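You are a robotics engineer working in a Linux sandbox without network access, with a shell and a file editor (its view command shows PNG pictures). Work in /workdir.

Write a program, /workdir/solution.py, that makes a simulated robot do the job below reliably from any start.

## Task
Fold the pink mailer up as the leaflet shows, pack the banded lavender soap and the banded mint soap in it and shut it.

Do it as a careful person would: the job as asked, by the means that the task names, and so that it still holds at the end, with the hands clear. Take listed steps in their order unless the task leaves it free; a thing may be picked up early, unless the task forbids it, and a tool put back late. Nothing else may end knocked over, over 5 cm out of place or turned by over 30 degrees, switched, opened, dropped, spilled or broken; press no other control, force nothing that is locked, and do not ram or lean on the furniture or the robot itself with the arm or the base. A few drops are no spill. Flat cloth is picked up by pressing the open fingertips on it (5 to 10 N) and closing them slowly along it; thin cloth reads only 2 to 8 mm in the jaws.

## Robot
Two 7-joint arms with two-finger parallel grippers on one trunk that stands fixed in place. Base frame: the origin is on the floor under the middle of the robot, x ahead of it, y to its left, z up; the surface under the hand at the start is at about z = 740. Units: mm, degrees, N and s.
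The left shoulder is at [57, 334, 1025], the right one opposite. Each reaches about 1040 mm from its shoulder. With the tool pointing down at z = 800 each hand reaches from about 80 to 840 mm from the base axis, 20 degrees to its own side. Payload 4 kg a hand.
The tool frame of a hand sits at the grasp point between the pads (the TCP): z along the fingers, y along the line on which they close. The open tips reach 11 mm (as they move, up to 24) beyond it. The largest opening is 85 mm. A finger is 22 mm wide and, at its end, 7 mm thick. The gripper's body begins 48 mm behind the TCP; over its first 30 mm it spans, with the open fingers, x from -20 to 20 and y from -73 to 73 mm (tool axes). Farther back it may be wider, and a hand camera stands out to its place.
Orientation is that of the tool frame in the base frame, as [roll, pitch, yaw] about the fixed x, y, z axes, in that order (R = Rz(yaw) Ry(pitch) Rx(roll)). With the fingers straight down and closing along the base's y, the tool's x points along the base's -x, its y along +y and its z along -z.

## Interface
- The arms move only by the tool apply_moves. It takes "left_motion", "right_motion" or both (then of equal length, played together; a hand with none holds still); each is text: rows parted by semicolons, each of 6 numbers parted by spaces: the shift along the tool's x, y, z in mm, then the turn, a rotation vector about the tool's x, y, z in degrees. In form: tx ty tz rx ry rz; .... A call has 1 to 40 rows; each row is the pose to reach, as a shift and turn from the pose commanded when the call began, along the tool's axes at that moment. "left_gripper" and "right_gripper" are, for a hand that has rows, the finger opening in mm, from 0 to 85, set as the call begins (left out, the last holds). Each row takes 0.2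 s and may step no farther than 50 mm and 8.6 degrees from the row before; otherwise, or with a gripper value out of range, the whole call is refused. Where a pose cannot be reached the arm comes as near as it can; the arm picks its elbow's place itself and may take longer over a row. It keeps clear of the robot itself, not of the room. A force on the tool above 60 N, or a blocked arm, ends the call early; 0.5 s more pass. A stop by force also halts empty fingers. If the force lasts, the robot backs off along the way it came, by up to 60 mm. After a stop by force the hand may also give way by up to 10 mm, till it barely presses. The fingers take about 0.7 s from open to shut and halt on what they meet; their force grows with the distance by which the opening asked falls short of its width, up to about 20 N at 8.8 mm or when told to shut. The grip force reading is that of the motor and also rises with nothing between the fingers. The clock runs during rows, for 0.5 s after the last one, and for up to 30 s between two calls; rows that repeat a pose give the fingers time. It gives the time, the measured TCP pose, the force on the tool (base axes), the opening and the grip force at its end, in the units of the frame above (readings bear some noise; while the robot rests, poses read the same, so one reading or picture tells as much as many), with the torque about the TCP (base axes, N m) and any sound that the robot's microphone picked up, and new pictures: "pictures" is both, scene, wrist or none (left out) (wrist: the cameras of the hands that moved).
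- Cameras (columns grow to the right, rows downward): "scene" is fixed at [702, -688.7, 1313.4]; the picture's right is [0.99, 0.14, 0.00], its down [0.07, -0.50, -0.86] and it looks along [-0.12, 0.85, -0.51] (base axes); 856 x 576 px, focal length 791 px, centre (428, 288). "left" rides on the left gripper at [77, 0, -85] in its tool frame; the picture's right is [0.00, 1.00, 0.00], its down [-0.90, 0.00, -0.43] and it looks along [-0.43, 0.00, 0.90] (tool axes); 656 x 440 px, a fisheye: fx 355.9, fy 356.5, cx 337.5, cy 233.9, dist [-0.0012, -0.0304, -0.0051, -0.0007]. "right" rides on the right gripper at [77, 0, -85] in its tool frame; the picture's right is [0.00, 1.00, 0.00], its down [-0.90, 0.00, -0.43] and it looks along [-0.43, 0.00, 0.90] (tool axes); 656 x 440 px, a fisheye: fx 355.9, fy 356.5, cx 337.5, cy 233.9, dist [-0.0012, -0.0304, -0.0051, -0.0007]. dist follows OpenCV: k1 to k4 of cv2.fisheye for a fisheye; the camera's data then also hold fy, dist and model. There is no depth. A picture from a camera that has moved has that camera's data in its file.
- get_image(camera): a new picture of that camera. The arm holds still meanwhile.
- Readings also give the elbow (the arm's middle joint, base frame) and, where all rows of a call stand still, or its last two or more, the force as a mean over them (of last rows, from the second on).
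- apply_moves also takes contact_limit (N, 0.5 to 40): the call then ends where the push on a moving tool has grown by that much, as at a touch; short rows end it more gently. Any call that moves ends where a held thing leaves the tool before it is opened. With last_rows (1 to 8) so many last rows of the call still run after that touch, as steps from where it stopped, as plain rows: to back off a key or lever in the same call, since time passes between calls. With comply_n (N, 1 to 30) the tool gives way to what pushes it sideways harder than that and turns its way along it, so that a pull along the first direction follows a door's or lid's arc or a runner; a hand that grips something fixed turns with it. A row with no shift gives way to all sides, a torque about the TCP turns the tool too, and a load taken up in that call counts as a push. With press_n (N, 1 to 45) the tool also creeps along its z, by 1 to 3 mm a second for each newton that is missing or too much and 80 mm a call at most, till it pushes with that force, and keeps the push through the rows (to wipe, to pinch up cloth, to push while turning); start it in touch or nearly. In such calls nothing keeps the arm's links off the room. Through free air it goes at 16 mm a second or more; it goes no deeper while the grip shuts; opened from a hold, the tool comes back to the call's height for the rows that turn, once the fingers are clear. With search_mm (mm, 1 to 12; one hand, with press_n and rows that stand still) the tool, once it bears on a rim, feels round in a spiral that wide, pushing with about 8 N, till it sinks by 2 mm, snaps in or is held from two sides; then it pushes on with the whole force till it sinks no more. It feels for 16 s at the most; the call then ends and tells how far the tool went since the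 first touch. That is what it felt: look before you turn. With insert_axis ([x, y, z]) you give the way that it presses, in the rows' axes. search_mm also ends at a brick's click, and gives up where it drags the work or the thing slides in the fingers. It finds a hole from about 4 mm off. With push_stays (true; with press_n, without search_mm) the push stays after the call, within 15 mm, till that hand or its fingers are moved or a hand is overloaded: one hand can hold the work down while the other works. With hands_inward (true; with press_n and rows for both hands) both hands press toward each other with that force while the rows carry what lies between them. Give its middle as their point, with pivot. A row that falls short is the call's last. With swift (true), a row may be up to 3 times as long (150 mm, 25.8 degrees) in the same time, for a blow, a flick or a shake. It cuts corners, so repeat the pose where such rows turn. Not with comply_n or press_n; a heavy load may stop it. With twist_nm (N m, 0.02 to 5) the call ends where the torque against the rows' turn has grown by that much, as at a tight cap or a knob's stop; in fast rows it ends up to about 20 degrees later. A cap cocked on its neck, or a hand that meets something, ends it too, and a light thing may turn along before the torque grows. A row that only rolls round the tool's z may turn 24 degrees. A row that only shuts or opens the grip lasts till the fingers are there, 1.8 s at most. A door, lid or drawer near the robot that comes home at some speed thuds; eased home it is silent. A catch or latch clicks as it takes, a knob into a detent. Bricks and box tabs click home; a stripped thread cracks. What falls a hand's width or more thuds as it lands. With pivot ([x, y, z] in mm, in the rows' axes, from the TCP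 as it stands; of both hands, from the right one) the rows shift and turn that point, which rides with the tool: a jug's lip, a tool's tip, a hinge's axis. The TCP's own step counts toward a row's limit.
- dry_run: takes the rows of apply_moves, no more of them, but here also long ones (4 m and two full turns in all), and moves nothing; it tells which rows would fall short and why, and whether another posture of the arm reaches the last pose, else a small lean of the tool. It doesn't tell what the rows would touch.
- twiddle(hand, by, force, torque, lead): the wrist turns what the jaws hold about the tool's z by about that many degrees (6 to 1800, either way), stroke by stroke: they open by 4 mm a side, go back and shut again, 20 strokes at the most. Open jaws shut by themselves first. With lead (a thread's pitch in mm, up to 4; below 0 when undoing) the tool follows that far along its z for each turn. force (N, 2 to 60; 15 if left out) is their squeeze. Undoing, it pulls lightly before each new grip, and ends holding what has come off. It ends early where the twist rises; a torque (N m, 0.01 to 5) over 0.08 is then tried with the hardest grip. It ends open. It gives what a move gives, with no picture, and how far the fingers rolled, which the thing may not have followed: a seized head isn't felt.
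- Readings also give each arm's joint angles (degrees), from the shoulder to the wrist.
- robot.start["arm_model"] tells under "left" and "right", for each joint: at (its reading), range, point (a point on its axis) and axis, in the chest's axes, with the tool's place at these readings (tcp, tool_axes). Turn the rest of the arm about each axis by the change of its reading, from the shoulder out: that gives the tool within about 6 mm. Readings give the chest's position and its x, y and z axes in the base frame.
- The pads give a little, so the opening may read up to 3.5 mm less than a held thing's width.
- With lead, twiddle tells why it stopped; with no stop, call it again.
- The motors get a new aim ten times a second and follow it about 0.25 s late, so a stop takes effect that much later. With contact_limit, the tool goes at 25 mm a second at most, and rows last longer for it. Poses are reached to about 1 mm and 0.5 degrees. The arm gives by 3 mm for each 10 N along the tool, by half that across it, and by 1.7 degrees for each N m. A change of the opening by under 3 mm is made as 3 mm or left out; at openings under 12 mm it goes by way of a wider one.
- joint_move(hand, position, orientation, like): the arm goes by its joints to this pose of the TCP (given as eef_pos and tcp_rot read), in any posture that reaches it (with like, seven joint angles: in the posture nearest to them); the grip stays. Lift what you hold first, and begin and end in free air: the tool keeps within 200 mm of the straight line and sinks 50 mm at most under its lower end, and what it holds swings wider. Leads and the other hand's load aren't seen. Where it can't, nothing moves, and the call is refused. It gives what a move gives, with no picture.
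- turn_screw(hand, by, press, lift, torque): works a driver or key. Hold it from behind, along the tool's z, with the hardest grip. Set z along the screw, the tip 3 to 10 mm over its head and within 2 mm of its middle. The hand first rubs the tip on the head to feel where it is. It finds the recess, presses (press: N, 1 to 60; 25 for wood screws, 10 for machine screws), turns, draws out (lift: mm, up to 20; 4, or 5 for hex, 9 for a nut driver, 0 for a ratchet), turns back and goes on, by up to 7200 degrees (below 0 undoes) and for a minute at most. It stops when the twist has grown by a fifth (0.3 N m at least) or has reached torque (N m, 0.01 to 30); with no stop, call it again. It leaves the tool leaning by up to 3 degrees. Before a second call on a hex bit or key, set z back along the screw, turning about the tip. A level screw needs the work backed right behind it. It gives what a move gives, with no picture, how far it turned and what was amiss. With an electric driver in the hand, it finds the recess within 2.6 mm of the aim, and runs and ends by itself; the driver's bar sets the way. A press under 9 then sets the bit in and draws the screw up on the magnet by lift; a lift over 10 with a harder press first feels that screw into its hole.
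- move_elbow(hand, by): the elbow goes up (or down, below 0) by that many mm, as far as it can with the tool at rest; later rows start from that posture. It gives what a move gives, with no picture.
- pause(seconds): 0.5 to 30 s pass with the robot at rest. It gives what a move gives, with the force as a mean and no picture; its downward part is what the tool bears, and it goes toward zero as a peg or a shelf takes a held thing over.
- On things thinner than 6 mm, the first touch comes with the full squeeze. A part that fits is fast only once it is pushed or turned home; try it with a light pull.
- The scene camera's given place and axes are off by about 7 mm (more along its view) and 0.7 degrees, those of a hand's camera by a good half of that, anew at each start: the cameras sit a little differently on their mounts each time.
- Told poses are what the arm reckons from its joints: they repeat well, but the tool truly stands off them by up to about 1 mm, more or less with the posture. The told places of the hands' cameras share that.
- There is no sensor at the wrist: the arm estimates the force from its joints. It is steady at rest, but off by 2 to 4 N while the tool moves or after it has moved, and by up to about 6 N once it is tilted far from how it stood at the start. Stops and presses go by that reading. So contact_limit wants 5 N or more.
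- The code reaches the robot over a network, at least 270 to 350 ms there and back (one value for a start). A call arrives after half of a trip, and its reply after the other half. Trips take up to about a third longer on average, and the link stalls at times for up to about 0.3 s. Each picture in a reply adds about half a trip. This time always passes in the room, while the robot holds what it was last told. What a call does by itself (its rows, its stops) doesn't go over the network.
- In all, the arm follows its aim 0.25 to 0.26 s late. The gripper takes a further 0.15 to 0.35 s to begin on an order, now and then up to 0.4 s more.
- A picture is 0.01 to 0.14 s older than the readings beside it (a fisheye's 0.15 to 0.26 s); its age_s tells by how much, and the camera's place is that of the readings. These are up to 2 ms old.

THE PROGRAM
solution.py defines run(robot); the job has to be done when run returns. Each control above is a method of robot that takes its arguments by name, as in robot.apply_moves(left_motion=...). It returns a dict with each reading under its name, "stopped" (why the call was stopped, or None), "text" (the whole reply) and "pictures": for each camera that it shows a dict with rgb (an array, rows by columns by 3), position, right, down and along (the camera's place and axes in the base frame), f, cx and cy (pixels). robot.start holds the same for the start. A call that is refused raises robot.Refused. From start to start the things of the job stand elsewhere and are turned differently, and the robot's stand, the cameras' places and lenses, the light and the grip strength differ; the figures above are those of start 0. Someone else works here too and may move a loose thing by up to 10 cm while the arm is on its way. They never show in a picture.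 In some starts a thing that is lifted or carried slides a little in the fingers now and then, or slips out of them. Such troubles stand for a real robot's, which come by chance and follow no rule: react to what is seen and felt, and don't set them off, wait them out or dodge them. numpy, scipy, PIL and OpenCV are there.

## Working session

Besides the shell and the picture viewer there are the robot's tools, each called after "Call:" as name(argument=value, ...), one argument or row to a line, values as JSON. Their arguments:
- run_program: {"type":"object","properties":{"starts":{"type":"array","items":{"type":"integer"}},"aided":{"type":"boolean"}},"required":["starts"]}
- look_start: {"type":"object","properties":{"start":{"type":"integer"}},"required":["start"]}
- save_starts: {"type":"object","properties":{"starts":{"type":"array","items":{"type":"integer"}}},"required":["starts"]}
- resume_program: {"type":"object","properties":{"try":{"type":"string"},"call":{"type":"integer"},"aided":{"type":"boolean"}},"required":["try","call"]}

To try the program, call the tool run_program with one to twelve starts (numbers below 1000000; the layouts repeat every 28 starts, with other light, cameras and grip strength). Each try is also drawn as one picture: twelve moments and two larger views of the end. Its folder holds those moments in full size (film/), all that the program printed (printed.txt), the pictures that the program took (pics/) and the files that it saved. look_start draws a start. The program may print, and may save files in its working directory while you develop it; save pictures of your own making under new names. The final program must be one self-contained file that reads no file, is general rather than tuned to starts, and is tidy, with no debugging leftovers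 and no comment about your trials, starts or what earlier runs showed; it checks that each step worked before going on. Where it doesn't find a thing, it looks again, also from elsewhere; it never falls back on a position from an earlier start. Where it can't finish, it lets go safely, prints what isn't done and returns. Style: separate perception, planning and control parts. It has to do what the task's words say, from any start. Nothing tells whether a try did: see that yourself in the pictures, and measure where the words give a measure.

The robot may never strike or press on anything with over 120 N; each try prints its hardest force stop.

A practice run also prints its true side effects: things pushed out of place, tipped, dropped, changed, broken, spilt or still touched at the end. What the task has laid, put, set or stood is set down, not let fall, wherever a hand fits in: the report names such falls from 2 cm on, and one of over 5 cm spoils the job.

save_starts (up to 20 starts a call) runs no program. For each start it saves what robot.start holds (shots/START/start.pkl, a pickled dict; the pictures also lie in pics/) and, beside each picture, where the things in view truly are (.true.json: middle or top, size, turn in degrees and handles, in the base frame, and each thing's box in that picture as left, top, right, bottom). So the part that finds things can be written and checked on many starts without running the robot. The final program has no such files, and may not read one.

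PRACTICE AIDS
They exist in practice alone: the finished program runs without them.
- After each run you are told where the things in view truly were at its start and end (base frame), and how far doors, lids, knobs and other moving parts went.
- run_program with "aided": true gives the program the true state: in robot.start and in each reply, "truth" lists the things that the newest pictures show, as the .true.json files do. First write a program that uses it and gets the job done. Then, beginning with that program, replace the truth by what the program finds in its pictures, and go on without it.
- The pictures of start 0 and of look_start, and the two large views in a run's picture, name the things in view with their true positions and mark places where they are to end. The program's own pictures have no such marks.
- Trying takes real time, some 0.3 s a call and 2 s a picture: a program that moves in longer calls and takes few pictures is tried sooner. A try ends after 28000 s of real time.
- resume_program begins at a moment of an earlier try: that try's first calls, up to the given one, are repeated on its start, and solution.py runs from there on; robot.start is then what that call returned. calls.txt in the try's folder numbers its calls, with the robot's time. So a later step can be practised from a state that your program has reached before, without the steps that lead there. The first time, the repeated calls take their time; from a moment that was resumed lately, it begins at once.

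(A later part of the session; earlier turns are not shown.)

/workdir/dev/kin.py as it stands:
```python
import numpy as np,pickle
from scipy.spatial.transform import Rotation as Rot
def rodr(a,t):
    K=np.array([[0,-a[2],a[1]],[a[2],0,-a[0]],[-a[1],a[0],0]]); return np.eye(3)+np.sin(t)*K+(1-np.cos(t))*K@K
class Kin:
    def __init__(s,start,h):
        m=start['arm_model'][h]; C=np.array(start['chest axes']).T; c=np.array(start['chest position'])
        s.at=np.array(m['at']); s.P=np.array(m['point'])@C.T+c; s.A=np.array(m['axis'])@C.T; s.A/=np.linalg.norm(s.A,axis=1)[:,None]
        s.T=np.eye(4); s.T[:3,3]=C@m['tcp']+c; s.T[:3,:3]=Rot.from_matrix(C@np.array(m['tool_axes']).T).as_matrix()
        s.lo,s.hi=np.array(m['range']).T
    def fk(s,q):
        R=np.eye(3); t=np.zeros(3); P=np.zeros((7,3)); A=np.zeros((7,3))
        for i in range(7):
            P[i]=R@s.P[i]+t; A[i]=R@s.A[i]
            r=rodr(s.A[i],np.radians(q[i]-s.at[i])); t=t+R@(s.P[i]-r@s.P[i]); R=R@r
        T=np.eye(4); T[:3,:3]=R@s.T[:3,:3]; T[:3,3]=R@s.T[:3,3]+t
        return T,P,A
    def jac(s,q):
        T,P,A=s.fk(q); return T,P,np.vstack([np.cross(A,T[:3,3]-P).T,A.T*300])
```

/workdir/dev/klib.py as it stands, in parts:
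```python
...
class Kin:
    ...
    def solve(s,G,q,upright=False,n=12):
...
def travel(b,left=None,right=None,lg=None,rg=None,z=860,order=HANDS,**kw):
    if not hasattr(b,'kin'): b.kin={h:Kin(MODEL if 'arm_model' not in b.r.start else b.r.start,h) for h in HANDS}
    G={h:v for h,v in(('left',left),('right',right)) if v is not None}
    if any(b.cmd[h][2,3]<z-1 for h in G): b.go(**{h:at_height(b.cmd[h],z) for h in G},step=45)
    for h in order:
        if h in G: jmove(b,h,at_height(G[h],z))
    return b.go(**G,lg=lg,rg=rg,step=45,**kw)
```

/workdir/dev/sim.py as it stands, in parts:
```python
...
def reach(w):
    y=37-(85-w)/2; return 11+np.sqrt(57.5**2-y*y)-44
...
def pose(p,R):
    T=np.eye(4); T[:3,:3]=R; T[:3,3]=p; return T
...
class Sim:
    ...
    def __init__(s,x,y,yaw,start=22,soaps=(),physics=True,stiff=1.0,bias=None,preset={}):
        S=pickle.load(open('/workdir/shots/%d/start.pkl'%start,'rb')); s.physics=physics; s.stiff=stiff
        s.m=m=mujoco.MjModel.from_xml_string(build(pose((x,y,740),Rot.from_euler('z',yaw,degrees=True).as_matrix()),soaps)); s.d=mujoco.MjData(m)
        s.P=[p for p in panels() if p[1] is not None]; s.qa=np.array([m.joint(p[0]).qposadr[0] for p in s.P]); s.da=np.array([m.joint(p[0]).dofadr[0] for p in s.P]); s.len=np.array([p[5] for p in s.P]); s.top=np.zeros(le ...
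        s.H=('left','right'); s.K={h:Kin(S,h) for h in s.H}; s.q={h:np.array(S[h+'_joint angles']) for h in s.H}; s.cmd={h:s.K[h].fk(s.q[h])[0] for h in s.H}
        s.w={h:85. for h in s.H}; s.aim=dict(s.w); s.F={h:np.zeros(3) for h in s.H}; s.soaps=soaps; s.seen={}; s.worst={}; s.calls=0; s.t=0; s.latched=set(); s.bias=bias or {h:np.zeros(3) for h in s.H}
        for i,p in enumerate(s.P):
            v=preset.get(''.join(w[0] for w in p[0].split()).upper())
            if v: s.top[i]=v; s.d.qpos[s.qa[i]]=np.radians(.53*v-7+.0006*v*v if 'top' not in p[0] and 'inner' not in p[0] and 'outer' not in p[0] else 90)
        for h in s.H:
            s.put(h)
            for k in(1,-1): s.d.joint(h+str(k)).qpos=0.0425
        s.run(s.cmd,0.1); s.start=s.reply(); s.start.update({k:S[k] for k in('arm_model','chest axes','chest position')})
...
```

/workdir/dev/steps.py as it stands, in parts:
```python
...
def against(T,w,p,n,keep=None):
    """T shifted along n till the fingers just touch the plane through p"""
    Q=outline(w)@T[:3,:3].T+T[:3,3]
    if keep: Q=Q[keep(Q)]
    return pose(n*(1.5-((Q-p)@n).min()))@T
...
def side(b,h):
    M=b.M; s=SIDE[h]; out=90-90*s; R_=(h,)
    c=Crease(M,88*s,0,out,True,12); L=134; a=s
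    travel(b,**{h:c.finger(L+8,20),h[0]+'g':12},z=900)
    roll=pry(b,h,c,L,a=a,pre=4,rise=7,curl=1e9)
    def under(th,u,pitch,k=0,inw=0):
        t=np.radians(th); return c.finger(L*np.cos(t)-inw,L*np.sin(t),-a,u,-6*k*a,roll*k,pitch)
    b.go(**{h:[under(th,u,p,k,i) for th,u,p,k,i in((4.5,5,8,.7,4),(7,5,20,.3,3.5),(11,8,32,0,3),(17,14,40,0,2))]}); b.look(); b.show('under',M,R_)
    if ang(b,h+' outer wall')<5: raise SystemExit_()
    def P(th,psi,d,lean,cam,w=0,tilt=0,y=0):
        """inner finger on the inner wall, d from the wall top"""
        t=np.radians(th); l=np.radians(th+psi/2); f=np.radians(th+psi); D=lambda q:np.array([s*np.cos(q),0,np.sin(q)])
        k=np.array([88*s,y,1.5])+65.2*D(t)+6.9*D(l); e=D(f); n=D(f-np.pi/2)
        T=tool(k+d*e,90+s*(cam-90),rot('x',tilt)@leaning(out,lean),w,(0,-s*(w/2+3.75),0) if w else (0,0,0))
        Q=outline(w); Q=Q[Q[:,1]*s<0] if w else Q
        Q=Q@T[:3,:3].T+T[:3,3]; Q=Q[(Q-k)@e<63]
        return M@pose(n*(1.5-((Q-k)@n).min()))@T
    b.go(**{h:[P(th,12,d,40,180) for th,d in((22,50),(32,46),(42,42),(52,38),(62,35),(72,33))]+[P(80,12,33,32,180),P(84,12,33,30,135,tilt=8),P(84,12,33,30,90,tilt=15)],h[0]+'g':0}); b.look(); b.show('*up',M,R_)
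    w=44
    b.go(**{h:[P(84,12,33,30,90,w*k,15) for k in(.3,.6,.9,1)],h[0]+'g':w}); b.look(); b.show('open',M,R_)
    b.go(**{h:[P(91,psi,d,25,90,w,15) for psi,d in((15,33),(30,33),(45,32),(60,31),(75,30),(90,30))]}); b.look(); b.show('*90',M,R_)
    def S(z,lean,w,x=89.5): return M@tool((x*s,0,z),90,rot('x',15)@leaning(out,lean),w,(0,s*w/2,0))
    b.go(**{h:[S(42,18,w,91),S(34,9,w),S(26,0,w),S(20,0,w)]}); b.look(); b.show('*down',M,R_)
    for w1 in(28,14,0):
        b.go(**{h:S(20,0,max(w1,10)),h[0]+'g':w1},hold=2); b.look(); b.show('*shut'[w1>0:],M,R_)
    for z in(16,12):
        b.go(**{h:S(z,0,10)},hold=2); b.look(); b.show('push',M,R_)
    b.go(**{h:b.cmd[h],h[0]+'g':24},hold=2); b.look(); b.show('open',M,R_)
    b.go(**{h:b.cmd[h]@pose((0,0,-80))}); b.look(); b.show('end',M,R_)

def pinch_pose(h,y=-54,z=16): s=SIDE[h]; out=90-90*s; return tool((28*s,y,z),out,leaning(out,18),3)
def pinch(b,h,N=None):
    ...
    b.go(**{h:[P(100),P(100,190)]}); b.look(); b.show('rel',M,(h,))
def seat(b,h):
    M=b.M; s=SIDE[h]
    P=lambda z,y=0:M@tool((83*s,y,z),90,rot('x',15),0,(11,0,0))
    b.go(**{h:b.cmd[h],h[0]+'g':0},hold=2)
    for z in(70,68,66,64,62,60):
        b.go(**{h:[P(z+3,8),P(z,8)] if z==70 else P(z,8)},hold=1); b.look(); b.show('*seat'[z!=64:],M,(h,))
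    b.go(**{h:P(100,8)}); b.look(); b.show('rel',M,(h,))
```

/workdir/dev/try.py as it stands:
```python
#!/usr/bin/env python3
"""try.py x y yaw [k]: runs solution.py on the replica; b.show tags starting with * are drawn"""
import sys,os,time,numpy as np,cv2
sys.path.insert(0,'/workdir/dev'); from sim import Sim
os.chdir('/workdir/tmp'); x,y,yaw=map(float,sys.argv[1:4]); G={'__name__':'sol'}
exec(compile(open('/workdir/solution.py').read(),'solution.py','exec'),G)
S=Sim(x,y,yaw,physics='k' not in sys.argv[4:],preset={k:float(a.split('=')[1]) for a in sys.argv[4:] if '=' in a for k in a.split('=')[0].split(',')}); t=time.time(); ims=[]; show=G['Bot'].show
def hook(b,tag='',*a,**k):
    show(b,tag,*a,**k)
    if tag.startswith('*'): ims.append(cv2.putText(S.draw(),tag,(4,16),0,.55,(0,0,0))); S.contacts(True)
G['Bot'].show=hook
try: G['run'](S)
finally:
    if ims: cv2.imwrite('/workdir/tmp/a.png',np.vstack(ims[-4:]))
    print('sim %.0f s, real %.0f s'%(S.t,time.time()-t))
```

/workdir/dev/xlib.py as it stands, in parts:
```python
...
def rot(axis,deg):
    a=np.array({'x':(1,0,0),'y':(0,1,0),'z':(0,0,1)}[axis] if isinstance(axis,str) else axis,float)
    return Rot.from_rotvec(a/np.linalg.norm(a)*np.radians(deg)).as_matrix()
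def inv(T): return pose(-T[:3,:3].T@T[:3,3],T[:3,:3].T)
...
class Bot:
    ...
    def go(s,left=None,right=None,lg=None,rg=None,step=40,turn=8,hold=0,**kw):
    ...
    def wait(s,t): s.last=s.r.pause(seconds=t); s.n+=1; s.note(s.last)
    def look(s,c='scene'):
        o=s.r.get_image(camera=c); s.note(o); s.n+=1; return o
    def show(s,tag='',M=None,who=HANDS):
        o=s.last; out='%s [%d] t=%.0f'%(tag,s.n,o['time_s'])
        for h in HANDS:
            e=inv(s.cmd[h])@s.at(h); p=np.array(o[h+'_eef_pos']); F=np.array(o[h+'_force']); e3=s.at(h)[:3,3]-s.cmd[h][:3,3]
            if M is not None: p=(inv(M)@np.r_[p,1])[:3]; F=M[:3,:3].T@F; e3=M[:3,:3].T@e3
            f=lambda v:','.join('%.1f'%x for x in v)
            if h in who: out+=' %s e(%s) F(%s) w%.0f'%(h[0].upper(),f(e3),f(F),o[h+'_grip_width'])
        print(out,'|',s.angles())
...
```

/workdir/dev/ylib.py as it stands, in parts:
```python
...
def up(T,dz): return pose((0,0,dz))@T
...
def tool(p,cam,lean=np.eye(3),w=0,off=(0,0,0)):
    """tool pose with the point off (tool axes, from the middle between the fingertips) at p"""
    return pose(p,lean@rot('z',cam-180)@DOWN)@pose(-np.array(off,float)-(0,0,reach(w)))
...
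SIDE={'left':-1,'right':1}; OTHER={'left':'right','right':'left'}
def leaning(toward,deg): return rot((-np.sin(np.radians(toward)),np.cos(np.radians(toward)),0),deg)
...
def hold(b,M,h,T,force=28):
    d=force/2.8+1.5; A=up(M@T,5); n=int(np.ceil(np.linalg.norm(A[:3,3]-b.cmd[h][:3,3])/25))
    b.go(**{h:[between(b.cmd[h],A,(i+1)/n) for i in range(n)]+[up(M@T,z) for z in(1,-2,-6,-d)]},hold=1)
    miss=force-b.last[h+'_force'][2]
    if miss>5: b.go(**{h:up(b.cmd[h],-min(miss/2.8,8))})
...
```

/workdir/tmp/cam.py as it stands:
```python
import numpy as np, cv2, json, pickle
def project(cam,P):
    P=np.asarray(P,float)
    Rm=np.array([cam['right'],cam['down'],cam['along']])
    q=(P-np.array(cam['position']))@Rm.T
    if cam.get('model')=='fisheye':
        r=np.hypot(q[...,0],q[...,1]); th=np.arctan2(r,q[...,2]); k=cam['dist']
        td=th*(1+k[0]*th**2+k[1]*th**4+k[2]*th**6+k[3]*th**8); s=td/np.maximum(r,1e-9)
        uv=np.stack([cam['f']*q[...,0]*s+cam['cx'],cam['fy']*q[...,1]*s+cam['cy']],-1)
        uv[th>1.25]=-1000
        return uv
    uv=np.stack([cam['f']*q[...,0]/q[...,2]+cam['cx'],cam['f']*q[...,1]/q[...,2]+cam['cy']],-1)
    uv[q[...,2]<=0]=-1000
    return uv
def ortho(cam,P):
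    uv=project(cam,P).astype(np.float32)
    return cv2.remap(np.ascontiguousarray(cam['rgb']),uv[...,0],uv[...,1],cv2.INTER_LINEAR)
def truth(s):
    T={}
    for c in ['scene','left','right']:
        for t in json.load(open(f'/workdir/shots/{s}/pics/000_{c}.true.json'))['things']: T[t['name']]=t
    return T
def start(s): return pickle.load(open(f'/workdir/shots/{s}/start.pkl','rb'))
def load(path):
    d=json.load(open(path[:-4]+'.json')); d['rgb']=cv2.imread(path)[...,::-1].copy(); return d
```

```bash
cd /workdir; for r in 026 027; do tail -3 runs/$r*/solution.py; cut -c1-170 runs/$r*/printed.txt | head -40; wc -l runs/$r*/calls.txt; done; python3 - <<'E'
import sys; sys.path.insert(0,'/workdir/tmp')
from cam import *
for s in range(28):
    T=truth(s); m=T['pink mailer']; o='%2d M %4d %4d %4d '%(s,*m['centre'][:2],m['yaw'])
    for n,sy in(('banded lavender soap',330),('banded mint soap',-330)):
        t=T.get(n)
        if not t: o+=' | ?'; continue
        c=np.array(t['centre'][:2]); best=min((np.hypot(c[0]-60,c[1]-y),y) for y in(330,-330)); az=np.degrees(np.arctan2(c[1]-best[1],c[0]-60))
        o+=' | %4d %4d %4d d=%d %s rel=%d'%(*c,t['yaw'],best[0],'LR'[int(best[1]<0)],(t['yaw']-az+90)%180-90)
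    l=T.get('leaflet'); print(o, '|', l and (l['centre'][:2],l['yaw']))
E
```

```text
def main(robot):
    b=Bot(robot)
    lawtest(b)
push [2] t=117 R e(0.5,4.8,3.1) F(7.4,11.8,14.7) w0 | 393,84,741 y-84 t0 BW=145 FW=85 LBE=-18 LFE=-6 LIW=1 LWT=-1 RBE=-18
dwelt [3] t=117 R e(0.5,4.8,3.1) F(7.4,11.8,14.7) w0 | 392,84,741 y-84 t0 BW=150 FW=82 LBE=-37 LFE=-6 LIW=1 LWT=-1 RBE=-37
rel [5] t=142 R e(-1.7,-3.6,-8.1) F(0.7,-0.2,2.2) w0 | 392,84,742 y-84 t0 BW=90 FW=82 LBE=-19 LFE=-6 LIW=1 LWT=-1 RBE=-19
push [8] t=148 R e(-0.2,1.5,1.5) F(4.8,7.2,13.9) w0 | 392,84,741 y-84 t0 BW=149 FW=82 LBE=-29 LFE=-6 LIW=1 LWT=-1 L=2 RBE=-29
rel [10] t=153 R e(-1.9,-4.3,-6.3) F(3.8,0.6,2.8) w0 | 392,84,742 y-84 t0 BW=90 FW=82 LBE=-19 LFE=-6 LIW=1 LWT=-1 RBE=-19
push [13] t=159 R e(-0.3,4.6,11.6) F(9.1,8.1,29.7) w0 | 392,84,741 y-84 t0 BW=151 FW=81 LBE=-36 LFE=-6 LIW=1 LWT=-1 L=-1 RBE=-36
rel [15] t=164 R e(-1.9,-3.7,-7.2) F(1.7,1.4,2.5) w0 | 392,84,742 y-84 t0 BW=90 FW=77 LBE=-20 LFE=-6 LIW=1 LWT=-1 RBE=-20
64 runs/026_start22/calls.txt
def main(robot):
    b=Bot(robot)
    b.M=pose((395,84,740),rot('z',-84)); back(b,True); park(b,'right'); fresh(b); pinch(b,'left',pose((510,30,740),rot('z',-90))); ears(b,'right'); pinch(b,'right'); unpinch(b,'left'); ears(b,'left'); side(b,'left'); pinch(b,'left'); unpinch(b,'right'); side(b,'right')
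*147 [3] t=125 L e(-0.1,0.0,-0.1) F(0.5,-1.3,30.5) w74 R e(2.6,4.4,4.7) F(5.7,5.7,8.5) w0 | 394,84,741 y-83 t0 BW=145 FW=85 LBE=-20 LFE=-6 LIW=1 L=1 RBE=-20
rel [5] t=130 R e(-0.6,0.1,-0.1) F(1.5,0.1,2.7) w0 | 394,84,742 y-83 t0 BW=85 FW=85 LBE=-8 LFE=-6 LIW=1 L=1 RBE=-8
  (left the tool)
grip [16] t=152 L e(-0.0,-0.0,0.0) F(1.3,-0.5,0.8) w3 | 395,84,742 y-83 t0 BW=82 FW=90 LBE=-8 LFE=-6 RBE=-8 RFE=-6
*held [18] t=156 L e(0.3,0.2,3.7) F(0.4,-1.5,8.1) w3 | 511,30,742 y-90 t0 BW=80 FW=90 LBE=-8 LFE=-6 RBE=-8 RFE=-6
*ear [22] t=169 R e(-0.2,-0.9,-0.8) F(2.7,0.2,1.6) w0 | 512,31,741 y-89 t0 BW=76 FW=90 LBE=-8? LFE=-6 RBE=147 RFE=-6
rel [25] t=177 R e(0.3,-0.5,-0.1) F(0.9,1.6,2.7) w0 | 511,29,742 y-90 t0 BW=71 FW=90 LBE=-8 LFE=-6 RBE=84 RFE=-6
*ear [26] t=183 R e(-0.1,-0.2,-0.2) F(1.4,2.5,0.2) w0 | 511,30,742 y-90 t0 BW=71 FW=90 LBE=-8 LFE=-6 RBE=84 RFE=141
rel [29] t=190 R e(0.2,0.4,-0.4) F(0.7,0.8,2.1) w0 | 511,30,742 y-90 t0 BW=71 FW=90 LBE=-8 LFE=-6 RBE=84 RFE=81
grip [34] t=201 R e(0.1,-0.4,-0.4) F(-0.4,2.5,1.1) w3 | 511,29,742 y-90 t0 BW=71 FW=90 LBE=-8 LFE=-6 RBE=84 RFE=81
*held [35] t=202 R e(0.1,-0.5,3.5) F(1.1,1.7,9.2) w3 | 511,29,742 y-90 t0 BW=71 FW=90 LBE=-8 LFE=-6 RBE=84 RFE=81
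*ear [41] t=216 L e(0.5,0.1,-0.1) F(0.2,-1.0,1.3) w0 | 513,29,742 y-91 t0 BW=78 FW=90 LBE=147 LFE=-6 RBE=84 RFE=81
rel [44] t=224 L e(-0.5,-0.1,-0.2) F(-0.3,-0.5,1.1) w0 | 512,30,742 y-90 t0 BW=74 FW=90 LBE=84 LFE=-6 RBE=83 RFE=81
*ear [45] t=230 L e(0.5,-0.5,0.2) F(0.3,1.2,0.4) w0 | 512,29,742 y-90 t0 BW=74 FW=90 LBE=84 LFE=146 RBE=83 RFE=81
rel [48] t=238 L e(-0.0,-0.8,-0.1) F(1.0,-0.8,-0.5) w0 | 512,30,742 y-90 t0 BW=74 FW=90 LBE=84 LFE=84 RBE=83 RFE=81
pre [52] t=252 L e(-2.5,0.4,0.1) F(-2.7,-1.1,0.4) w12 | 512,28,742 y-91 t0 BW=74 FW=90 LBE=84 LFE=84 RBE=83 RFE=81
B [53] t=254 L e(-2.2,1.0,0.3) F(-4.1,-1.5,0.0) w12 | 512,27,742 y-91 t0 BW=74 FW=90 LBE=84 LFE=84 LIW=1 LOW=1 LWT=1 RBE=83 RFE=81
under [55] t=256 L e(0.0,0.1,0.7) F(-1.2,0.1,-1.2) w12 | 513,28,741 y-91 t0 BW=74 FW=90 LBE=84 LFE=84 LIW=7 LOW=10 LWT=8 RBE=83 RFE=81
  (left the tool)
*up [58] t=262 L e(0.2,0.3,-0.2) F(-0.3,-1.4,1.6) w0 | 512,29,742 y-91 t0 BW=74 FW=90 LBE=88 LFE=89 LIW=3 LOW=85 LWT=4 RBE=83 RFE=81
open [60] t=265 L e(-0.2,-0.2,0.2) F(-0.5,0.0,-0.2) w44 | 513,29,742 y-91 t0 BW=74 FW=90 LBE=88 LFE=89 LIW=3 LOW=86 LWT=4 RBE=83 RFE=81
*90 [62] t=267 L e(0.1,0.1,1.3) F(0.1,-0.7,2.9) w45 | 513,29,742 y-91 t0 BW=75 FW=90 LBE=97 LFE=90 LIW=24 LOW=90 LWT=64 RBE=83 RFE=81
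*down [64] t=270 L e(0.4,-0.6,-0.1) F(-0.3,-2.6,2.9) w45 | 512,29,742 y-90 t0 BW=75 FW=90 LBE=92 LFE=90 LIW=90 LOW=90 LWT=55 RBE=83 RFE=81
shut [66] t=272 L e(0.3,-0.0,0.3) F(1.8,-3.4,0.8) w30 | 513,30,742 y-90 t0 BW=75 FW=90 LBE=89 LFE=89 LIW=108 LOW=89 LWT=49 RBE=83 RFE=81
shut [68] t=274 L e(1.3,-0.2,-0.1) F(3.1,-2.4,-0.9) w18 | 512,30,742 y-90 t0 BW=76 FW=90 LBE=90 LFE=90 LIW=118 LOW=90 LWT=51 RBE=83 RFE=81
*shut [70] t=276 L e(-0.0,-0.3,-0.3) F(1.7,-2.9,-0.2) w9 | 512,29,742 y-90 t0 BW=76 FW=90 LBE=90 LFE=90 LIW=123 LOW=90 LWT=56 RBE=83 RFE=81
open [72] t=279 L e(3.9,-0.4,2.4) F(4.8,-2.2,3.6) w25 | 512,32,742 y-90 t0 BW=77 FW=90 LBE=89 LFE=90 LIW=119 LOW=90 LWT=43 RBE=83 RFE=81
end [74] t=281 L e(-0.4,0.1,-0.1) F(0.2,-1.8,-0.2) w24 | 512,29,742 y-91 t0 BW=77 FW=90 LBE=84 LFE=86 LIW=70 LOW=51 LWT=31 RBE=83 RFE=81
grip [79] t=294 L e(-0.4,0.7,-0.3) F(1.4,1.3,-0.2) w3 | 511,30,742 y-90 t0 BW=76 FW=90 LBE=84 LFE=86 LIW=69 LOW=50 LWT=31 RBE=83 RFE=81
*held [80] t=295 L e(-0.4,0.8,3.6) F(-0.3,-0.3,7.3) w3 | 511,30,742 y-90 t0 BW=76 FW=90 LBE=84 LFE=86 LIW=69 LOW=50 LWT=31 RBE=83 RFE=81
pre [86] t=313 R e(2.6,0.8,0.3) F(3.4,4.4,1.8) w12 | 510,31,742 y-90 t0 BW=76 FW=90 LBE=84 LFE=86 LIW=69 LOW=50 LWT=31 RBE=83? RFE=81
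B [87] t=315 R e(1.9,0.2,0.3) F(3.8,2.1,1.6) w12 | 510,31,741 y-90 t0 BW=76 FW=90 LBE=84 LFE=86 LIW=69 LOW=50 LWT=31 RBE=83? RFE=81 RIW=1 ROW=2 RWT=1
under [89] t=318 R e(0.4,0.3,-0.5) F(2.9,1.2,1.6) w12 | 511,30,742 y-90 t0 BW=76 FW=90 LBE=84 LFE=86 LIW=69 LOW=50 LWT=31 RBE=83? RFE=81 RIW=7 ROW=10 RWT=7
  (left the tool)
*up [92] t=325 R e(-0.3,0.3,0.6) F(1.8,0.4,0.6) w0 | 511,30,742 y-90 t0 BW=76 FW=90 LBE=84 LFE=86 LIW=69 LOW=50 LWT=31 RBE=88 RFE=89 RIW=3 ROW=85 RWT=4
open [94] t=328 R e(0.2,-0.6,1.2) F(0.9,1.2,2.2) w44 | 511,30,742 y-90 t0 BW=76 FW=90 LBE=84 LFE=86 LIW=69 LOW=50 LWT=31 RBE=88 RFE=89 RIW=3 ROW=86 RWT=4
*90 [96] t=330 R e(-1.1,-0.2,2.4) F(2.1,0.6,4.6) w45 | 511,30,742 y-90 t0 BW=77 FW=90 LBE=84 LFE=86 LIW=69 LOW=50 LWT=31 RBE=95 RFE=90 RIW=17 ROW=90 RWT=67
*down [98] t=333 R e(-0.8,-0.1,1.7) F(-0.5,0.0,4.6) w45 | 511,30,742 y-90 t0 BW=77 FW=90 LBE=84 LFE=86 LIW=69 LOW=50 LWT=31 RBE=94 RFE=90 RIW=82 ROW=90 RWT=62
shut [100] t=335 R e(0.1,-0.1,1.0) F(-1.0,-0.5,1.5) w28 | 511,30,742 y-90 t0 BW=77 FW=90 LBE=84 LFE=86 LIW=69 LOW=50 LWT=31 RBE=89 RFE=89 RIW=102 ROW=89 RWT=57
  (left the tool)
155 runs/027_start22/calls.txt
 0 M  562   -2  -56  |  449  228   43 d=402 L rel=57 |  881   -4  -21 d=883 R rel=-42 | ([788.0, 326.0], -44.0)
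 1 M  580 -161  -43  |  511  240  102 d=459 L rel=-66 |  954  -66  180 d=932 R rel=-16 | None
 2 M  403  -70  -88  |  446  253   87 d=393 L rel=-81 |  686 -225   72 d=634 R rel=62 | None
 3 M  570   -5  -39  |  510  286  166 d=452 L rel=-8 |  800  -71  -35 d=784 R rel=-54 | ([821.0, 317.0], -43.0)
 4 M  554  -45  -70  |  547  275 -136 d=490 L rel=50 |  770 -160  142 d=730 R rel=-51 | None
 5 M  552  -52  -60  |  648  257  -42 d=592 L rel=-34 |  870 -145   -5 d=830 R rel=-17 | None
 6 M  576  -24  -58  |  620  296  -34 d=561 L rel=-30 |  877 -110  -71 d=846 R rel=-86 | None
 7 M  596  -62  -63  |  511  240   45 d=459 L rel=56 |  840 -193   57 d=791 R rel=47 | None
 8 M  430  -81  -85  |  568  215   49 d=520 L rel=61 |  749 -240  -48 d=694 R rel=-55 | None
 9 M  356 -108  -92  |  453  244  -52 d=402 L rel=-39 |  593 -259   95 d=537 R rel=87 | None
10 M  519    8  -70  |  521  294  -33 d=462 L rel=-28 |  846 -166 -178 d=802 R rel=-9 | None
11 M  510  -92  -48  |  498  163  116 d=468 L rel=-43 |  840 -223   82 d=787 R rel=74 | None
12 M  617 -165  -61  |  595  119 -150 d=575 L rel=51 |  932 -185   78 d=883 R rel=68 | None
13 M  579   48  -24  |  509  318   48 d=449 L rel=49 |  906    4 -177 d=906 L rel=24 | None
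14 M  572   15  -28  |  523  285  -67 d=465 L rel=-61 |  857  -30  -49 d=851 R rel=-69 | None
15 M  572    7  -47  |  512  309  172 d=452 L rel=-5 |  837   33  -72 d=831 L rel=-51 | ([825.0, 310.0], -42.0)
16 M  624 -133  -39  |  507  186  100 d=469 L rel=-62 |  861 -213   99 d=809 R rel=-89 | None
17 M  595  -34  -40  |  538  186 -169 d=499 L rel=27 |  865 -112 -150 d=833 R rel=14 | None
18 M  570   -1  -49  |  509  240  133 d=457 L rel=-35 |  868  -20   13 d=865 R rel=-7 | None
19 M  455 -587  -44  |  605 -272   54 d=548 R rel=47 |  695 -720  105 d=745 R rel=-43 | None
20 M  366  -92  -62  |  530  225   92 d=481 L rel=-75 |  608 -255 -162 d=553 R rel=10 | None
21 M  558  363    9  |  343  551   10 d=359 L rel=-27 |  870  585 -133 d=849 L rel=29 | ([609.0, 799.0], -1.0)
22 M  391   85  -86  |  627  276  -74 d=569 L rel=-68 |  683 -276   19 d=625 R rel=14 | None
23 M  356  -12  -66  |  515  246   57 d=462 L rel=67 |  585 -204   36 d=539 R rel=22 | None
24 M  674   11  103  |  565  241   38 d=512 L rel=47 |  897   29   16 d=889 L rel=35 | None
25 M  520  -45  -66  |  664  242  161 d=610 L rel=-10 |  828 -148   -3 d=789 R rel=-16 | None
26 M  405 -385  -91  |  553 -229   46 d=503 R rel=34 |  695 -726  162 d=748 R rel=13 | None
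27 M  603 -130  -16  |  530  140 -142 d=506 L rel=60 |  895 -185 -123 d=847 R rel=47 | None
```

```bash
cd /workdir; python3 - <<'E'
import re
s=open('dev/steps.py').read()
a=s.index("    for w1 in(28,14,0):"); b=s.index("def pinch_pose")
s=s[:a]+'''    for w1 in(24,0):
        b.go(**{h:S(20,0,max(w1,10)),h[0]+'g':w1},hold=2); b.look(); b.show('*shut'[w1>0:],M,R_)
    b.go(**{h:b.cmd[h],h[0]+'g':24},hold=2)
    b.go(**{h:b.cmd[h]@pose((0,0,-75))}); b.look(); b.show('end',M,R_)
    P=lambda z:M@tool((83*s,4,z),90,rot('x',15),0,(11,0,0))
    b.go(**{h:P(88),h[0]+'g':0},hold=3)
    b.go(**{h:[P(z) for z in(76,71,67,63,59)]},hold=2); b.look(); b.show('*seat',M,R_)
    b.go(**{h:[P(70),P(100),M@pose((40*s,-30,40))@inv(M)@P(100)]}); b.look(); b.show('rel',M,R_)

'''+s[b:]
s=s[:s.index("def seat(b,h)")]+'''
def hold_top(b,h,force=18):
    M=b.M; s=SIDE[h]; out=90-90*s
    T=tool((89.6*s,-22,68.2),out,leaning(out,15),24,(-3,0,0))
    travel(b,**{h:up(M@T,25),h[0]+'g':24},z=1000); hold(b,M,h,T,force); b.show('*top',M,(h,))
def untop(b,h):
    T=b.cmd[h]; b.go(**{h:[up(T,10),up(T,25),b.M@pose((60*SIDE[h],-20,80))@inv(b.M)@T]})
def soap(b,h,name,tilt=22):
    t=b.T[name]; c=np.array(t['centre']); sh=np.array([60,-330*SIDE[h]]); az=np.degrees(np.arctan2(*(c[:2]-sh)[::-1])); u=az+(t['yaw']-az+90)%180-90
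    F=pose((c[0],c[1],740),rot('z',u-90)); g=tool((0,0,7.5),90,rot('x',tilt),49); G=F@g; s=SIDE[h]
    travel(b,**{h:up(G,40),h[0]+'g':75},z=1000,pictures='wrist'); b.go(**{h:[up(G,20),up(G,8),up(G,3)]}); b.go(**{h:G,h[0]+'g':0},hold=3); b.show('*grip',b.M,(h,))
    b.go(**{h:up(G,120)}); b.show('lift',b.M,(h,))
    N=b.M@pose((-7*s,0,3.5),rot('y',15*s))@pose((-25*s,0,0))@g
    travel(b,**{h:up(N,85)},z=1000); b.go(**{h:[up(N,z) for z in(60,35,15,5,0)]}); b.show('*set',b.M,(h,))
    b.go(**{h:N,h[0]+'g':60},hold=3); b.go(**{h:N@pose((0,0,-110))},step=25); b.look(); b.show('out',b.M,(h,)); t=b.T[name]; print('  soap at',(inv(b.M)@np.r_[t['centre'],1])[:3],t['yaw'],t['tilt'])
def wing(b,h,top=158):
    M=b.M; s=SIDE[h]; out=90-90*s
    def P(phi,r=40,z=102,lean=40,az=0):
        f=np.radians(phi); e=np.array([s*np.cos(f),-np.sin(f),0]); m=np.array([s*np.sin(f),np.cos(f),0]); k=np.array([77*s,54,z])
        T=tool(k+r*e,out+az*s,leaning(out+az*s,lean))
        return M@against(T,0,k,m,lambda Q:((Q-k)@e<56)&(Q[:,2]<150))
    A=P(-25); travel(b,**{h:A@pose((0,0,-90)),h[0]+'g':0},z=1030)
    path=[P(f,az=np.interp(f,[0,120],[0,-55])) for f in np.linspace(-5,top,14)]
    b.go(**{h:[A]+path[:4]}); b.look(); b.show('w1',M,(h,)); b.go(**{h:path[4:]},hold=1); b.look(); b.show('*wing',M,(h,)); b.wait(4)
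    b.go(**{h:path[::-1][1:9]+[path[5]@pose((0,0,-75))]}); b.look(); b.show('rel',M,(h,))
def lid_points(lam,phi):
    l,f=np.radians([lam,lam+phi]); u=np.array([0,-np.sin(l),np.cos(l)]); e=np.array([0,-np.sin(f),np.cos(f)])
    return np.array([0,54,66.5])+104.5*u,u,e
def tuck(b,h,top=88):
    M=b.M; s=SIDE[h]; out=90-90*s
    def P(lam,phi,d=14,w=3): K,u,e=lid_points(lam,phi); return M@tool(K+d*e+(10*s,0,0),out,rot('x',lam+phi),w)
    travel(b,**{h:P(0,0,85),h[0]+'g':60},z=1020); b.go(**{h:[P(0,0,40),P(0,0)]},step=25); b.go(**{h:P(0,0),h[0]+'g':0},hold=3); b.look(); b.show('grip',M,(h,))
    b.go(**{h:[P(-8*k,top*k) for k in np.linspace(0,1,12)]},hold=1); b.look(); b.show('*tuck',M,(h,)); b.wait(5)
    b.go(**{h:[P(-8*k,top*k) for k in np.linspace(1,.55,6)]}); b.go(**{h:P(0,48),h[0]+'g':30},hold=2); b.go(**{h:[P(0,48,50),P(0,48,90)]}); b.look(); b.show('rel',M,(h,))
def shut(b,h,w=48):
    M=b.M; s=SIDE[h]; out=90-90*s
    def P(lam,phi,lean):
        """rear fingertip on the lid, front fingertip on the tuck"""
        K,u,e=lid_points(lam,phi); R=rot('x',lean); nu=np.array([0,u[2],-u[1]]); ne=np.array([0,e[2],-e[1]]); y=R[:,1]
        p=np.linalg.solve([nu[1:],ne[1:]],[(K-y*w/2)@nu+1.5,(K+y*w/2)@ne+1.5])
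        return M@tool((10*s,*p),out,R,w)
    def A(phi):
        K,u,e=lid_points(4,phi); return M@tool(K+(10*s,0,0)+42*e+(0,w/2,2),out,np.eye(3),w)
    b.go(**{h:[up(A(45),45)],h[0]+'g':w})
    b.go(**{h:[A(f) for f in(45,55,65,75,85,95)]+[P(6,108,0)]},step=15); b.look(); b.show('*straddle',M,(h,))
    path=[P(l,np.interp(l,[6,40],[108,114]),np.interp(l,[6,64],[0,40])) for l in np.linspace(6,64,11)]
    for i,j in((1,5),(5,8),(8,11)): b.go(**{h:path[i:j]}); b.look(); b.show('*close'[j==5:],M,(h,))
    a=(inv(M)@path[-1]@[0,s*w/2*np.sign((inv(M)@path[-1])[1,1])*s,reach(w),1])[:3]; K,u,e=lid_points(64,114); a=(K-a)@u; print('a',a)
    def Q(lam,lean,a):
        K,u,e=lid_points(lam,90); R=rot('x',lean); return M@tool(K-a*u+1.5*np.array([0,u[2],-u[1]])+(10*s,0,0)-R[:,1]*w/2,out,R,w)
    b.go(**{h:[Q(64,30,a),Q(65,20,a),Q(67,10,a),Q(70,0,a)]}); b.look(); b.show('free',M,(h,))
    b.go(**{h:[Q(l,0,a) for l in(75,80,85,90,93)]},hold=1); b.look(); b.show('*shut',M,(h,)); b.wait(15)
    b.go(**{h:[Q(l,0,a) for l in(90,87,84,80,70)]+[up(Q(70,0,a),60)]}); b.look(); b.show('rel',M,(h,))
'''
open('dev/steps.py','w').write(s)
E
./m "b.M=M=pose((510,30,740),rot('z',-90)); hold_top(b,'left'); wing(b,'right'); hold_top(b,'right'); untop(b,'left'); wing(b,'left'); tuck(b,'left'); shut(b,'left')"; sed -i "s/if v: s.top\[i\]=v; s.d.qpos\[s.qa\[i\]\]=np.radians(.53\*v-7+.0006\*v\*v if/if v: s.top[i]=v; s.d.qpos[s.qa[i]]=np.radians(min(90,.53*v-7+.0006*v*v) if/" dev/sim.py
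python3 dev/try.py 510 30 -90 FW,BW,RFE,LFE,RBE,LBE=155 ROW,LOW,RWT,LWT,RIW,LIW=90
```

```text
*top [3] t=3 L e(0.0,-0.0,7.4) F(-2.2,-0.0,20.0) w24 | 509,29,741 y-89 t0 BW=90 FW=90 LBE=90 LFE=90 LIW=90 LOW=90 LWT=90 RBE=90 RFE=90 RIW=90 ROW=90 RWT=90
      c:left front ear | c:left outer wall 1.4
      c:left back ear | c:left outer wall 1.7
      c:left wall top | left:pad1 10.2
      c:left wall top | left:pad-1 9.8
    ! [6] c:right lid wing|right:link1 3.7N
w1 [7] t=7 R e(1.4,1.2,-0.0) F(2.8,1.9,0.6) w-0 | 508,29,742 y-90 t0 L=4 RLW=22
    ! [8] c:right lid wing|right:link1 2.2N
*wing [9] t=10 R e(0.9,-0.6,-0.3) F(1.6,-1.3,-0.1) w-0 | 508,29,742 y-90 t0 BW=81 L=-4 RLW=137
      c:front wall | c:right wall top 0.2
      c:front wall | c:left wall top 0.2
      c:left front ear | c:left outer wall 3.3
      c:right lid wing | right:pad-1 1.9
      c:right back ear | c:right wall top 3.2
      c:left back ear | c:left wall top 3.6
      c:left wall top | left:pad1 7.5
      c:left wall top | left:pad-1 12.2
rel [12] t=17 R e(0.0,0.0,-0.0) F(-0.0,0.0,-0.0) w-0 | 508,29,741 y-90 t0 L=-0 RLW=77
    ! [16] c:right lid wing|right:link-1 0.5N
*top [16] t=21 R e(-0.1,-0.0,7.6) F(2.1,-0.1,20.6) w24 | 508,28,741 y-90 t0 
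      c:front wall | c:right wall top 0.5
      c:front wall | c:left wall top 0.4
      c:right front ear | c:right outer wall 3.3
      c:left front ear | c:left outer wall 1.2
      c:right back ear | c:right outer wall 0.2
      c:right back ear | c:right wall top 2.2
      c:left back ear | c:left wall top 2.1
      c:left back ear | c:left inner wall 0.2
      c:right wall top | right:pad1 7.2
      c:right wall top | right:pad-1 13.2
      c:left wall top | left:pad1 7.2
      c:left wall top | left:pad-1 12.2
    ! [21] c:left lid wing|left:link-1 0.6N; c:right lid wing|right:link-1 0.3N
w1 [22] t=27 L e(-1.1,1.2,-0.1) F(-2.1,1.8,0.2) w-0 | 507,29,741 y-90 t0 BW=90 LLW=21 L=6 RLW=80
    ! [23] c:right lid wing|right:link-1 0.2N
*wing [24] t=30 L e(-0.9,-0.6,-0.3) F(-1.6,-1.2,-0.1) w-0 | 507,29,741 y-90 t0 BW=81 LLW=135 L=-4 RLW=77
      c:front wall | c:left wall top 0.2
      c:right front ear | c:right outer wall 3.2
      c:left lid wing | left:pad1 1.9
      c:right back ear | c:right wall top 4.3
      c:left back ear | c:left outer wall 0.8
      c:left back ear | c:left wall top 4.1
      c:right wall top | right:pad1 9.4
      c:right wall top | right:pad-1 11.0
rel [27] t=38 L e(-0.0,0.0,-0.0) F(0.0,0.0,-0.0) w-0 | 507,29,741 y-90 t0 LLW=78 L=-0 RBE=91
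grip [33] t=43 L e(-0.1,-1.3,1.6) F(-0.1,-2.1,4.4) w-0 | 507,29,741 y-90 t0 L=-17 TF=90
    ! [34] left j7=-198; left j6=-0; left pole 12
*tuck [35] t=46 L e(0.0,0.0,-0.0) F(0.0,-0.0,-0.0) w-0 | 507,29,741 y-90 t0 L=-0 TF=46
      c:right front ear | c:right outer wall 1.8
      c:right back ear | c:right wall top 7.4
      c:left back ear | c:left outer wall 0.3
      c:left back ear | c:left wall top 7.0
      c:right wall top | right:pad1 9.5
      c:right wall top | right:pad-1 10.7
    ! [36] left j7=-198; left pole 45
    ! [37] left j7=-198; left pole 12; left j6=-1
    ! [38] left j7=-190; left j6=6; left pole 112
    ! [39] left j7=-189; left j6=9
rel [40] t=56 L e(0.0,0.0,0.0) F(0.0,-0.0,-0.0) w30 | 507,29,741 y-90 t0 
    ! [41] left j7=-178
    ! [42] c:lid|left:pad1 43.4N; c:right lid wing|right:link-1 0.3N
*straddle [43] t=60 L e(-0.0,-3.3,15.3) F(-0.0,-5.8,43.0) w48 | 507,29,741 y-90 t0 L=21 RLW=80 TF=42
      c:right front ear | c:right outer wall 2.5
      c:lid | left:pad1 42.5
      c:tuck flap | left:pad-1 1.2
      c:right back ear | c:right wall top 8.9
      c:left back ear | c:left wall top 8.5
      c:right wall top | right:pad1 11.0
      c:right wall top | right:pad-1 9.3
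    ! [44] c:lid|left:pad1 60.2N; c:right lid wing|right:link-1 1.0N; c:tuck flap|right:plug 1.4N
close [45] t=61 L e(0.2,11.7,26.9) F(0.3,10.0,67.0) w55 | 507,29,741 y-90 t0 LLW=76 LWT=91 L=26 RWT=92
    ! [46] c:lid|left:pad1 59.7N; c:tuck flap|right:plug 2.4N; c:tuck flap|left:pad1 54.6N
*close [47] t=62 L e(0.2,16.4,27.2) F(0.3,17.0,58.4) w88 | 506,29,741 y-89 t0 LIW=89 TF=57
      c:front wall | c:right wall top 0.7
      c:front wall | c:left wall top 0.6
      c:right front ear | c:right outer wall 1.6
      c:right front ear | c:right inner wall 1.1
      c:left front ear | c:left outer wall 1.1
      c:left front ear | c:left inner wall 1.9
      c:lid | left:pad1 26.6
      c:tuck flap | left:pad1 52.3
      c:right lid wing | c:right wall top 73.1
      c:right lid wing | right:pad-1 1.9
      c:left lid wing | c:left wall top 75.4
      c:right back ear | c:right wall top 23.9
      c:right back ear | c:right inner wall 1.2
      c:left back ear | c:left outer wall 0.8
      c:left back ear | c:left wall top 22.8
      c:left back ear | c:left inner wall 0.5
      c:right wall top | right:pad1 12.1
      c:right wall top | right:pad-1 8.3
    ! [48] c:tuck flap|left:pad1 83.9N; left j6=1; left pole 91
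*close [49] t=63 L e(0.3,28.5,43.7) F(0.5,35.7,80.1) w88 | 506,29,741 y-89 t0 LIW=88 LWT=93 RBE=90 RIW=88 RWT=93 TF=61
      c:right front ear | c:right outer wall 2.0
      c:right front ear | c:right inner wall 3.9
      c:left front ear | c:left outer wall 2.0
      c:left front ear | c:left inner wall 3.6
      c:lid | left:pad1 26.1
      c:tuck flap | left:pad1 77.2
      c:right lid wing | c:right wall top 158.1
      c:right lid wing | right:pad-1 1.0
      c:left lid wing | c:left wall top 125.0
      c:right back ear | c:right outer wall 3.8
      c:right back ear | c:right wall top 40.5
      c:right back ear | c:right inner wall 1.8
      c:left back ear | c:left outer wall 2.9
      c:left back ear | c:left wall top 28.7
      c:left back ear | c:left inner wall 1.3
      c:right wall top | right:pad1 11.1
      c:right wall top | right:pad-1 7.6
a 36.73692028955496
    ! [50] c:tuck flap|left:pad1 77.2N; left j6=1; left pole 108; c:lid|left:pad1 142.3N
free [51] t=65 L e(0.0,15.8,54.6) F(0.2,13.2,146.5) w88 | 506,29,741 y-89 t0 TF=47
    ! [52] c:lid|left:pad1 194.4N
*shut [53] t=67 L e(0.6,19.0,77.2) F(1.2,7.6,203.2) w88 | 506,29,741 y-89 t0 BW=82 LIW=87 LWT=94 TF=57
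      c:front wall | c:right wall top 2.6
      c:front wall | c:left wall top 2.8
      c:right front ear | c:right outer wall 6.7
      c:right front ear | c:right inner wall 6.2
      c:left front ear | c:left outer wall 6.1
      c:left front ear | c:left inner wall 4.9
      c:lid | left:pad1 194.0
      c:tuck flap | left:pad1 31.3
      c:right lid wing | c:right wall top 172.3
      c:right lid wing | right:pad-1 3.3
      c:left lid wing | c:left wall top 152.4
      c:right back ear | c:right outer wall 2.5
      c:right back ear | c:right wall top 3.4
      c:right back ear | c:right inner wall 1.3
      c:left back ear | c:left wall top 3.2
      c:left back ear | c:left inner wall 2.5
      c:right wall top | right:pad1 15.5
      c:right wall top | right:pad-1 5.0
    ! [54] c:lid|left:pad1 194.0N
    ! [55] c:lid|left:pad1 193.8N; c:tuck flap|left:pad1 55.2N
rel [56] t=84 L e(-3.2,13.4,12.2) F(-5.1,20.8,33.4) w59 | 494,32,742 y-84 t0 BW=84 LIW=89 LLW=73 LWT=92 L=24 RIW=89 RWT=92 TF=59
sim 84 s, real 19 s
```

```bash
cd /workdir; cat dev/kin.py; python3 - <<'E'
import pickle,sys,numpy as np
sys.path.insert(0,'dev'); from kin import Kin
from scipy.spatial.transform import Rotation as Rot
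np.set_printoptions(precision=1,suppress=True,linewidth=200)
S=pickle.load(open('shots/22/start.pkl','rb'))
m=S['arm_model']['left']
for k in m: print(k,np.array(m[k]).round(3).tolist())
L=pickle.load(open('runs/027_start22/log.pkl','rb'))
K={h:Kin(S,h) for h in('left','right')}
prev=None
for c,rows,o in L:
    if prev is not None:
        for h in rows:
            q=np.array(prev[h+'_joint angles']); T=K[h].fk(q)[0]
            if np.linalg.norm(T[:3,3]-c[h][:3,3])>20 or len(rows[h])<8: continue
            q0=q.copy()
            for G in rows[h]:
                for i in range(6):
                    T,P,J=K[h].jac(q); e=np.r_[G[:3,3]-T[:3,3],Rot.from_matrix(G[:3,:3]@T[:3,:3].T).as_rotvec()*300]
                    q=q+np.degrees(J.T@np.linalg.solve(J@J.T+25*np.eye(6),e))
            r=np.array(o[h+'_joint angles']); print(h[0],len(rows[h]),q0.round(),'->',r.round(),'err',(r-q).round(), 'dt %.1f'%(o['time_s']-prev['time_s']))
    prev=o
E
```

```text
import numpy as np,pickle
from scipy.spatial.transform import Rotation as Rot
def rodr(a,t):
    K=np.array([[0,-a[2],a[1]],[a[2],0,-a[0]],[-a[1],a[0],0]]); return np.eye(3)+np.sin(t)*K+(1-np.cos(t))*K@K
class Kin:
    def __init__(s,start,h):
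        m=start['arm_model'][h]; C=np.array(start['chest axes']).T; c=np.array(start['chest position'])
        s.at=np.array(m['at']); s.P=np.array(m['point'])@C.T+c; s.A=np.array(m['axis'])@C.T; s.A/=np.linalg.norm(s.A,axis=1)[:,None]
        s.T=np.eye(4); s.T[:3,3]=C@m['tcp']+c; s.T[:3,:3]=Rot.from_matrix(C@np.array(m['tool_axes']).T).as_matrix()
        s.lo,s.hi=np.array(m['range']).T
    def fk(s,q):
        R=np.eye(3); t=np.zeros(3); P=np.zeros((7,3)); A=np.zeros((7,3))
        for i in range(7):
            P[i]=R@s.P[i]+t; A[i]=R@s.A[i]
            r=rodr(s.A[i],np.radians(q[i]-s.at[i])); t=t+R@(s.P[i]-r@s.P[i]); R=R@r
        T=np.eye(4); T[:3,:3]=R@s.T[:3,:3]; T[:3,3]=R@s.T[:3,3]+t
        return T,P,A
    def jac(s,q):
        T,P,A=s.fk(q); return T,P,np.vstack([np.cross(A,T[:3,3]-P).T,A.T*300])
at [-15.91, 17.7, -32.5, 86.84, 9.6, 78.28, 162.72]
range [[-175.0, 175.0], [-126.0, 126.0], [-175.0, 175.0], [2.0, 145.0], [-175.0, 175.0], [-117.0, 117.0], [-175.0, 175.0]]
point [[60.0, 330.0, -128.4], [58.5, 335.2, 0.0], [118.3, 358.8, 200.4], [178.1, 370.3, 401.9], [371.3, 303.5, 360.5], [470.3, 272.5, 339.0], [470.1, 272.3, 171.5]]
axis [[0.0, 0.0, -1.0], [-0.274, 0.962, 0.0], [0.292, 0.083, 0.953], [0.261, 0.951, -0.163], [0.935, -0.291, -0.203], [0.298, 0.955, -0.0], [-0.0, 0.0, -1.0]]Traceback (most recent call last):
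  File "<stdin>", line 7, in <module>
numpy._core._exceptions._UFuncOutputCastingError: Cannot cast ufunc 'multiply' output from dtype('float64') to dtype('bool') with casting rule 'same_kind'
```

```bash
cd /workdir; cat > tmp/nullfit.py <<'E'
import pickle,sys,numpy as np
sys.path.insert(0,'dev'); from kin import Kin
from scipy.spatial.transform import Rotation as Rot
np.set_printoptions(precision=1,suppress=True,linewidth=200)
S=pickle.load(open('shots/22/start.pkl','rb'))
print(S['arm_model']['left']['tcp'],S['arm_model']['left']['tool_axes'])
L=pickle.load(open('runs/027_start22/log.pkl','rb'))
K={h:Kin(S,h) for h in('left','right')}
prev=None
for c,rows,o in L:
    if prev is not None:
        for h in rows:
            q=np.array(prev[h+'_joint angles']); T=K[h].fk(q)[0]
            if np.linalg.norm(T[:3,3]-c[h][:3,3])>20 or len(rows[h])<8: continue
            q0=q.copy()
            for G in rows[h]:
                for i in range(6):
                    T,P,J=K[h].jac(q); e=np.r_[G[:3,3]-T[:3,3],Rot.from_matrix(G[:3,:3]@T[:3,:3].T).as_rotvec()*300]
                    q=q+np.degrees(J.T@np.linalg.solve(J@J.T+25*np.eye(6),e))
            r=np.array(o[h+'_joint angles']); print(h[0],len(rows[h]),q0.round(),'->',r.round(),'err',(r-q).round(), 'dt %.1f'%(o['time_s']-prev['time_s']))
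    prev=o
E
python3 tmp/nullfit.py
```

```text
[470.1, 272.3, 29.5] [[-1.0, 0.0005, 0.0003], [0.0005, 1.0, 0.0], [-0.0003, 0.0, -1.0]]
r 18 [ 37.  44. -12.  94.   3.  36.  49.] -> [-20.  49. -45.  90. -24.  47. 100.] err [ 1. -1.  2. -0. -2.  1.  1.] dt 15.8
l 8 [  9.  34. -20. 135. -53.   5. -70.] -> [ 24.  40.   2. 110. -39.  29. -79.] err [ 0.  0. -0.  0.  0. -0. -0.] dt 2.4
r 18 [ -3.  51.  -2.  82. -48.  60. -58.] -> [  28.   41.   -1.  116. -150.   10.  -19.] err [ 2. -0.  2.  0.  7.  0. -8.] dt 4.8
r 10 [  28.   41.   -1.  116. -150.   10.  -19.] -> [-13.  37. -20. 122. -86.  22. -37.] err [ 0. -0. -0.  0. -1. -0.  1.] dt 7.8
r 22 [-13.  37. -20. 122. -86.  22. -37.] -> [ 12.  47.  -6.  98. -41.  42. -59.] err [ 1. -0.  1.  0. -1.  0.  1.] dt 5.8
r 10 [ 12.  47.  -6.  98. -41.  42. -59.] -> [  3.  36.  -3. 106. -40.  47. -58.] err [-0. -0.  0.  0. -0. -0.  0.] dt 7.7
l 18 [ -9.  52.  -2.  80. -46.  64. -55.] -> [  18.   40.   -4.  121. -145.   14.  -17.] err [ 3. -0.  3.  0.  6.  1. -7.] dt 4.9
l 10 [  18.   40.   -4.  121. -145.   14.  -17.] -> [-18.  36. -14. 121. -75.  31. -40.] err [ 1. -0.  2. -0. -0.  1. -0.] dt 8.0
l 22 [-18.  36. -14. 121. -75.  31. -40.] -> [  6.  46.  -5. 101. -40.  44. -52.] err [ 0.  0.  1. -0. -1.  0.  0.] dt 5.8
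l 10 [  6.  46.  -5. 101. -40.  44. -52.] -> [ -4.  36.  -1. 106. -39.  51. -52.] err [-0. -0. -0.  0. -0.  0.  0.] dt 7.9
l 19 [-41.  59. -41. 101.  -8.  38. 110.] -> [-22.  40. -37. 106. -16.  34.  80.] err [ -8.   8. -11. -11.  29.  13.  42.] dt 3.7
l 10 [-22.  40. -37. 106. -16.  34.  80.] -> [-14.  33. -27. 117. -43.  20.  36.] err [-0.  0. -0. -0.  1. -0. -1.] dt 2.8
r 19 [-35.  58. -42. 104.  -9.  32. 106.] -> [-12.  40. -34. 104. -18.  32.  77.] err [ -9.   7. -10. -11.  28.  14.  45.] dt 3.6
r 10 [-12.  40. -34. 104. -18.  32.  77.] -> [ -3.  33. -24. 115. -46.  18.  32.] err [-0.  0. -0. -0.  1.  0. -1.] dt 3.7
```

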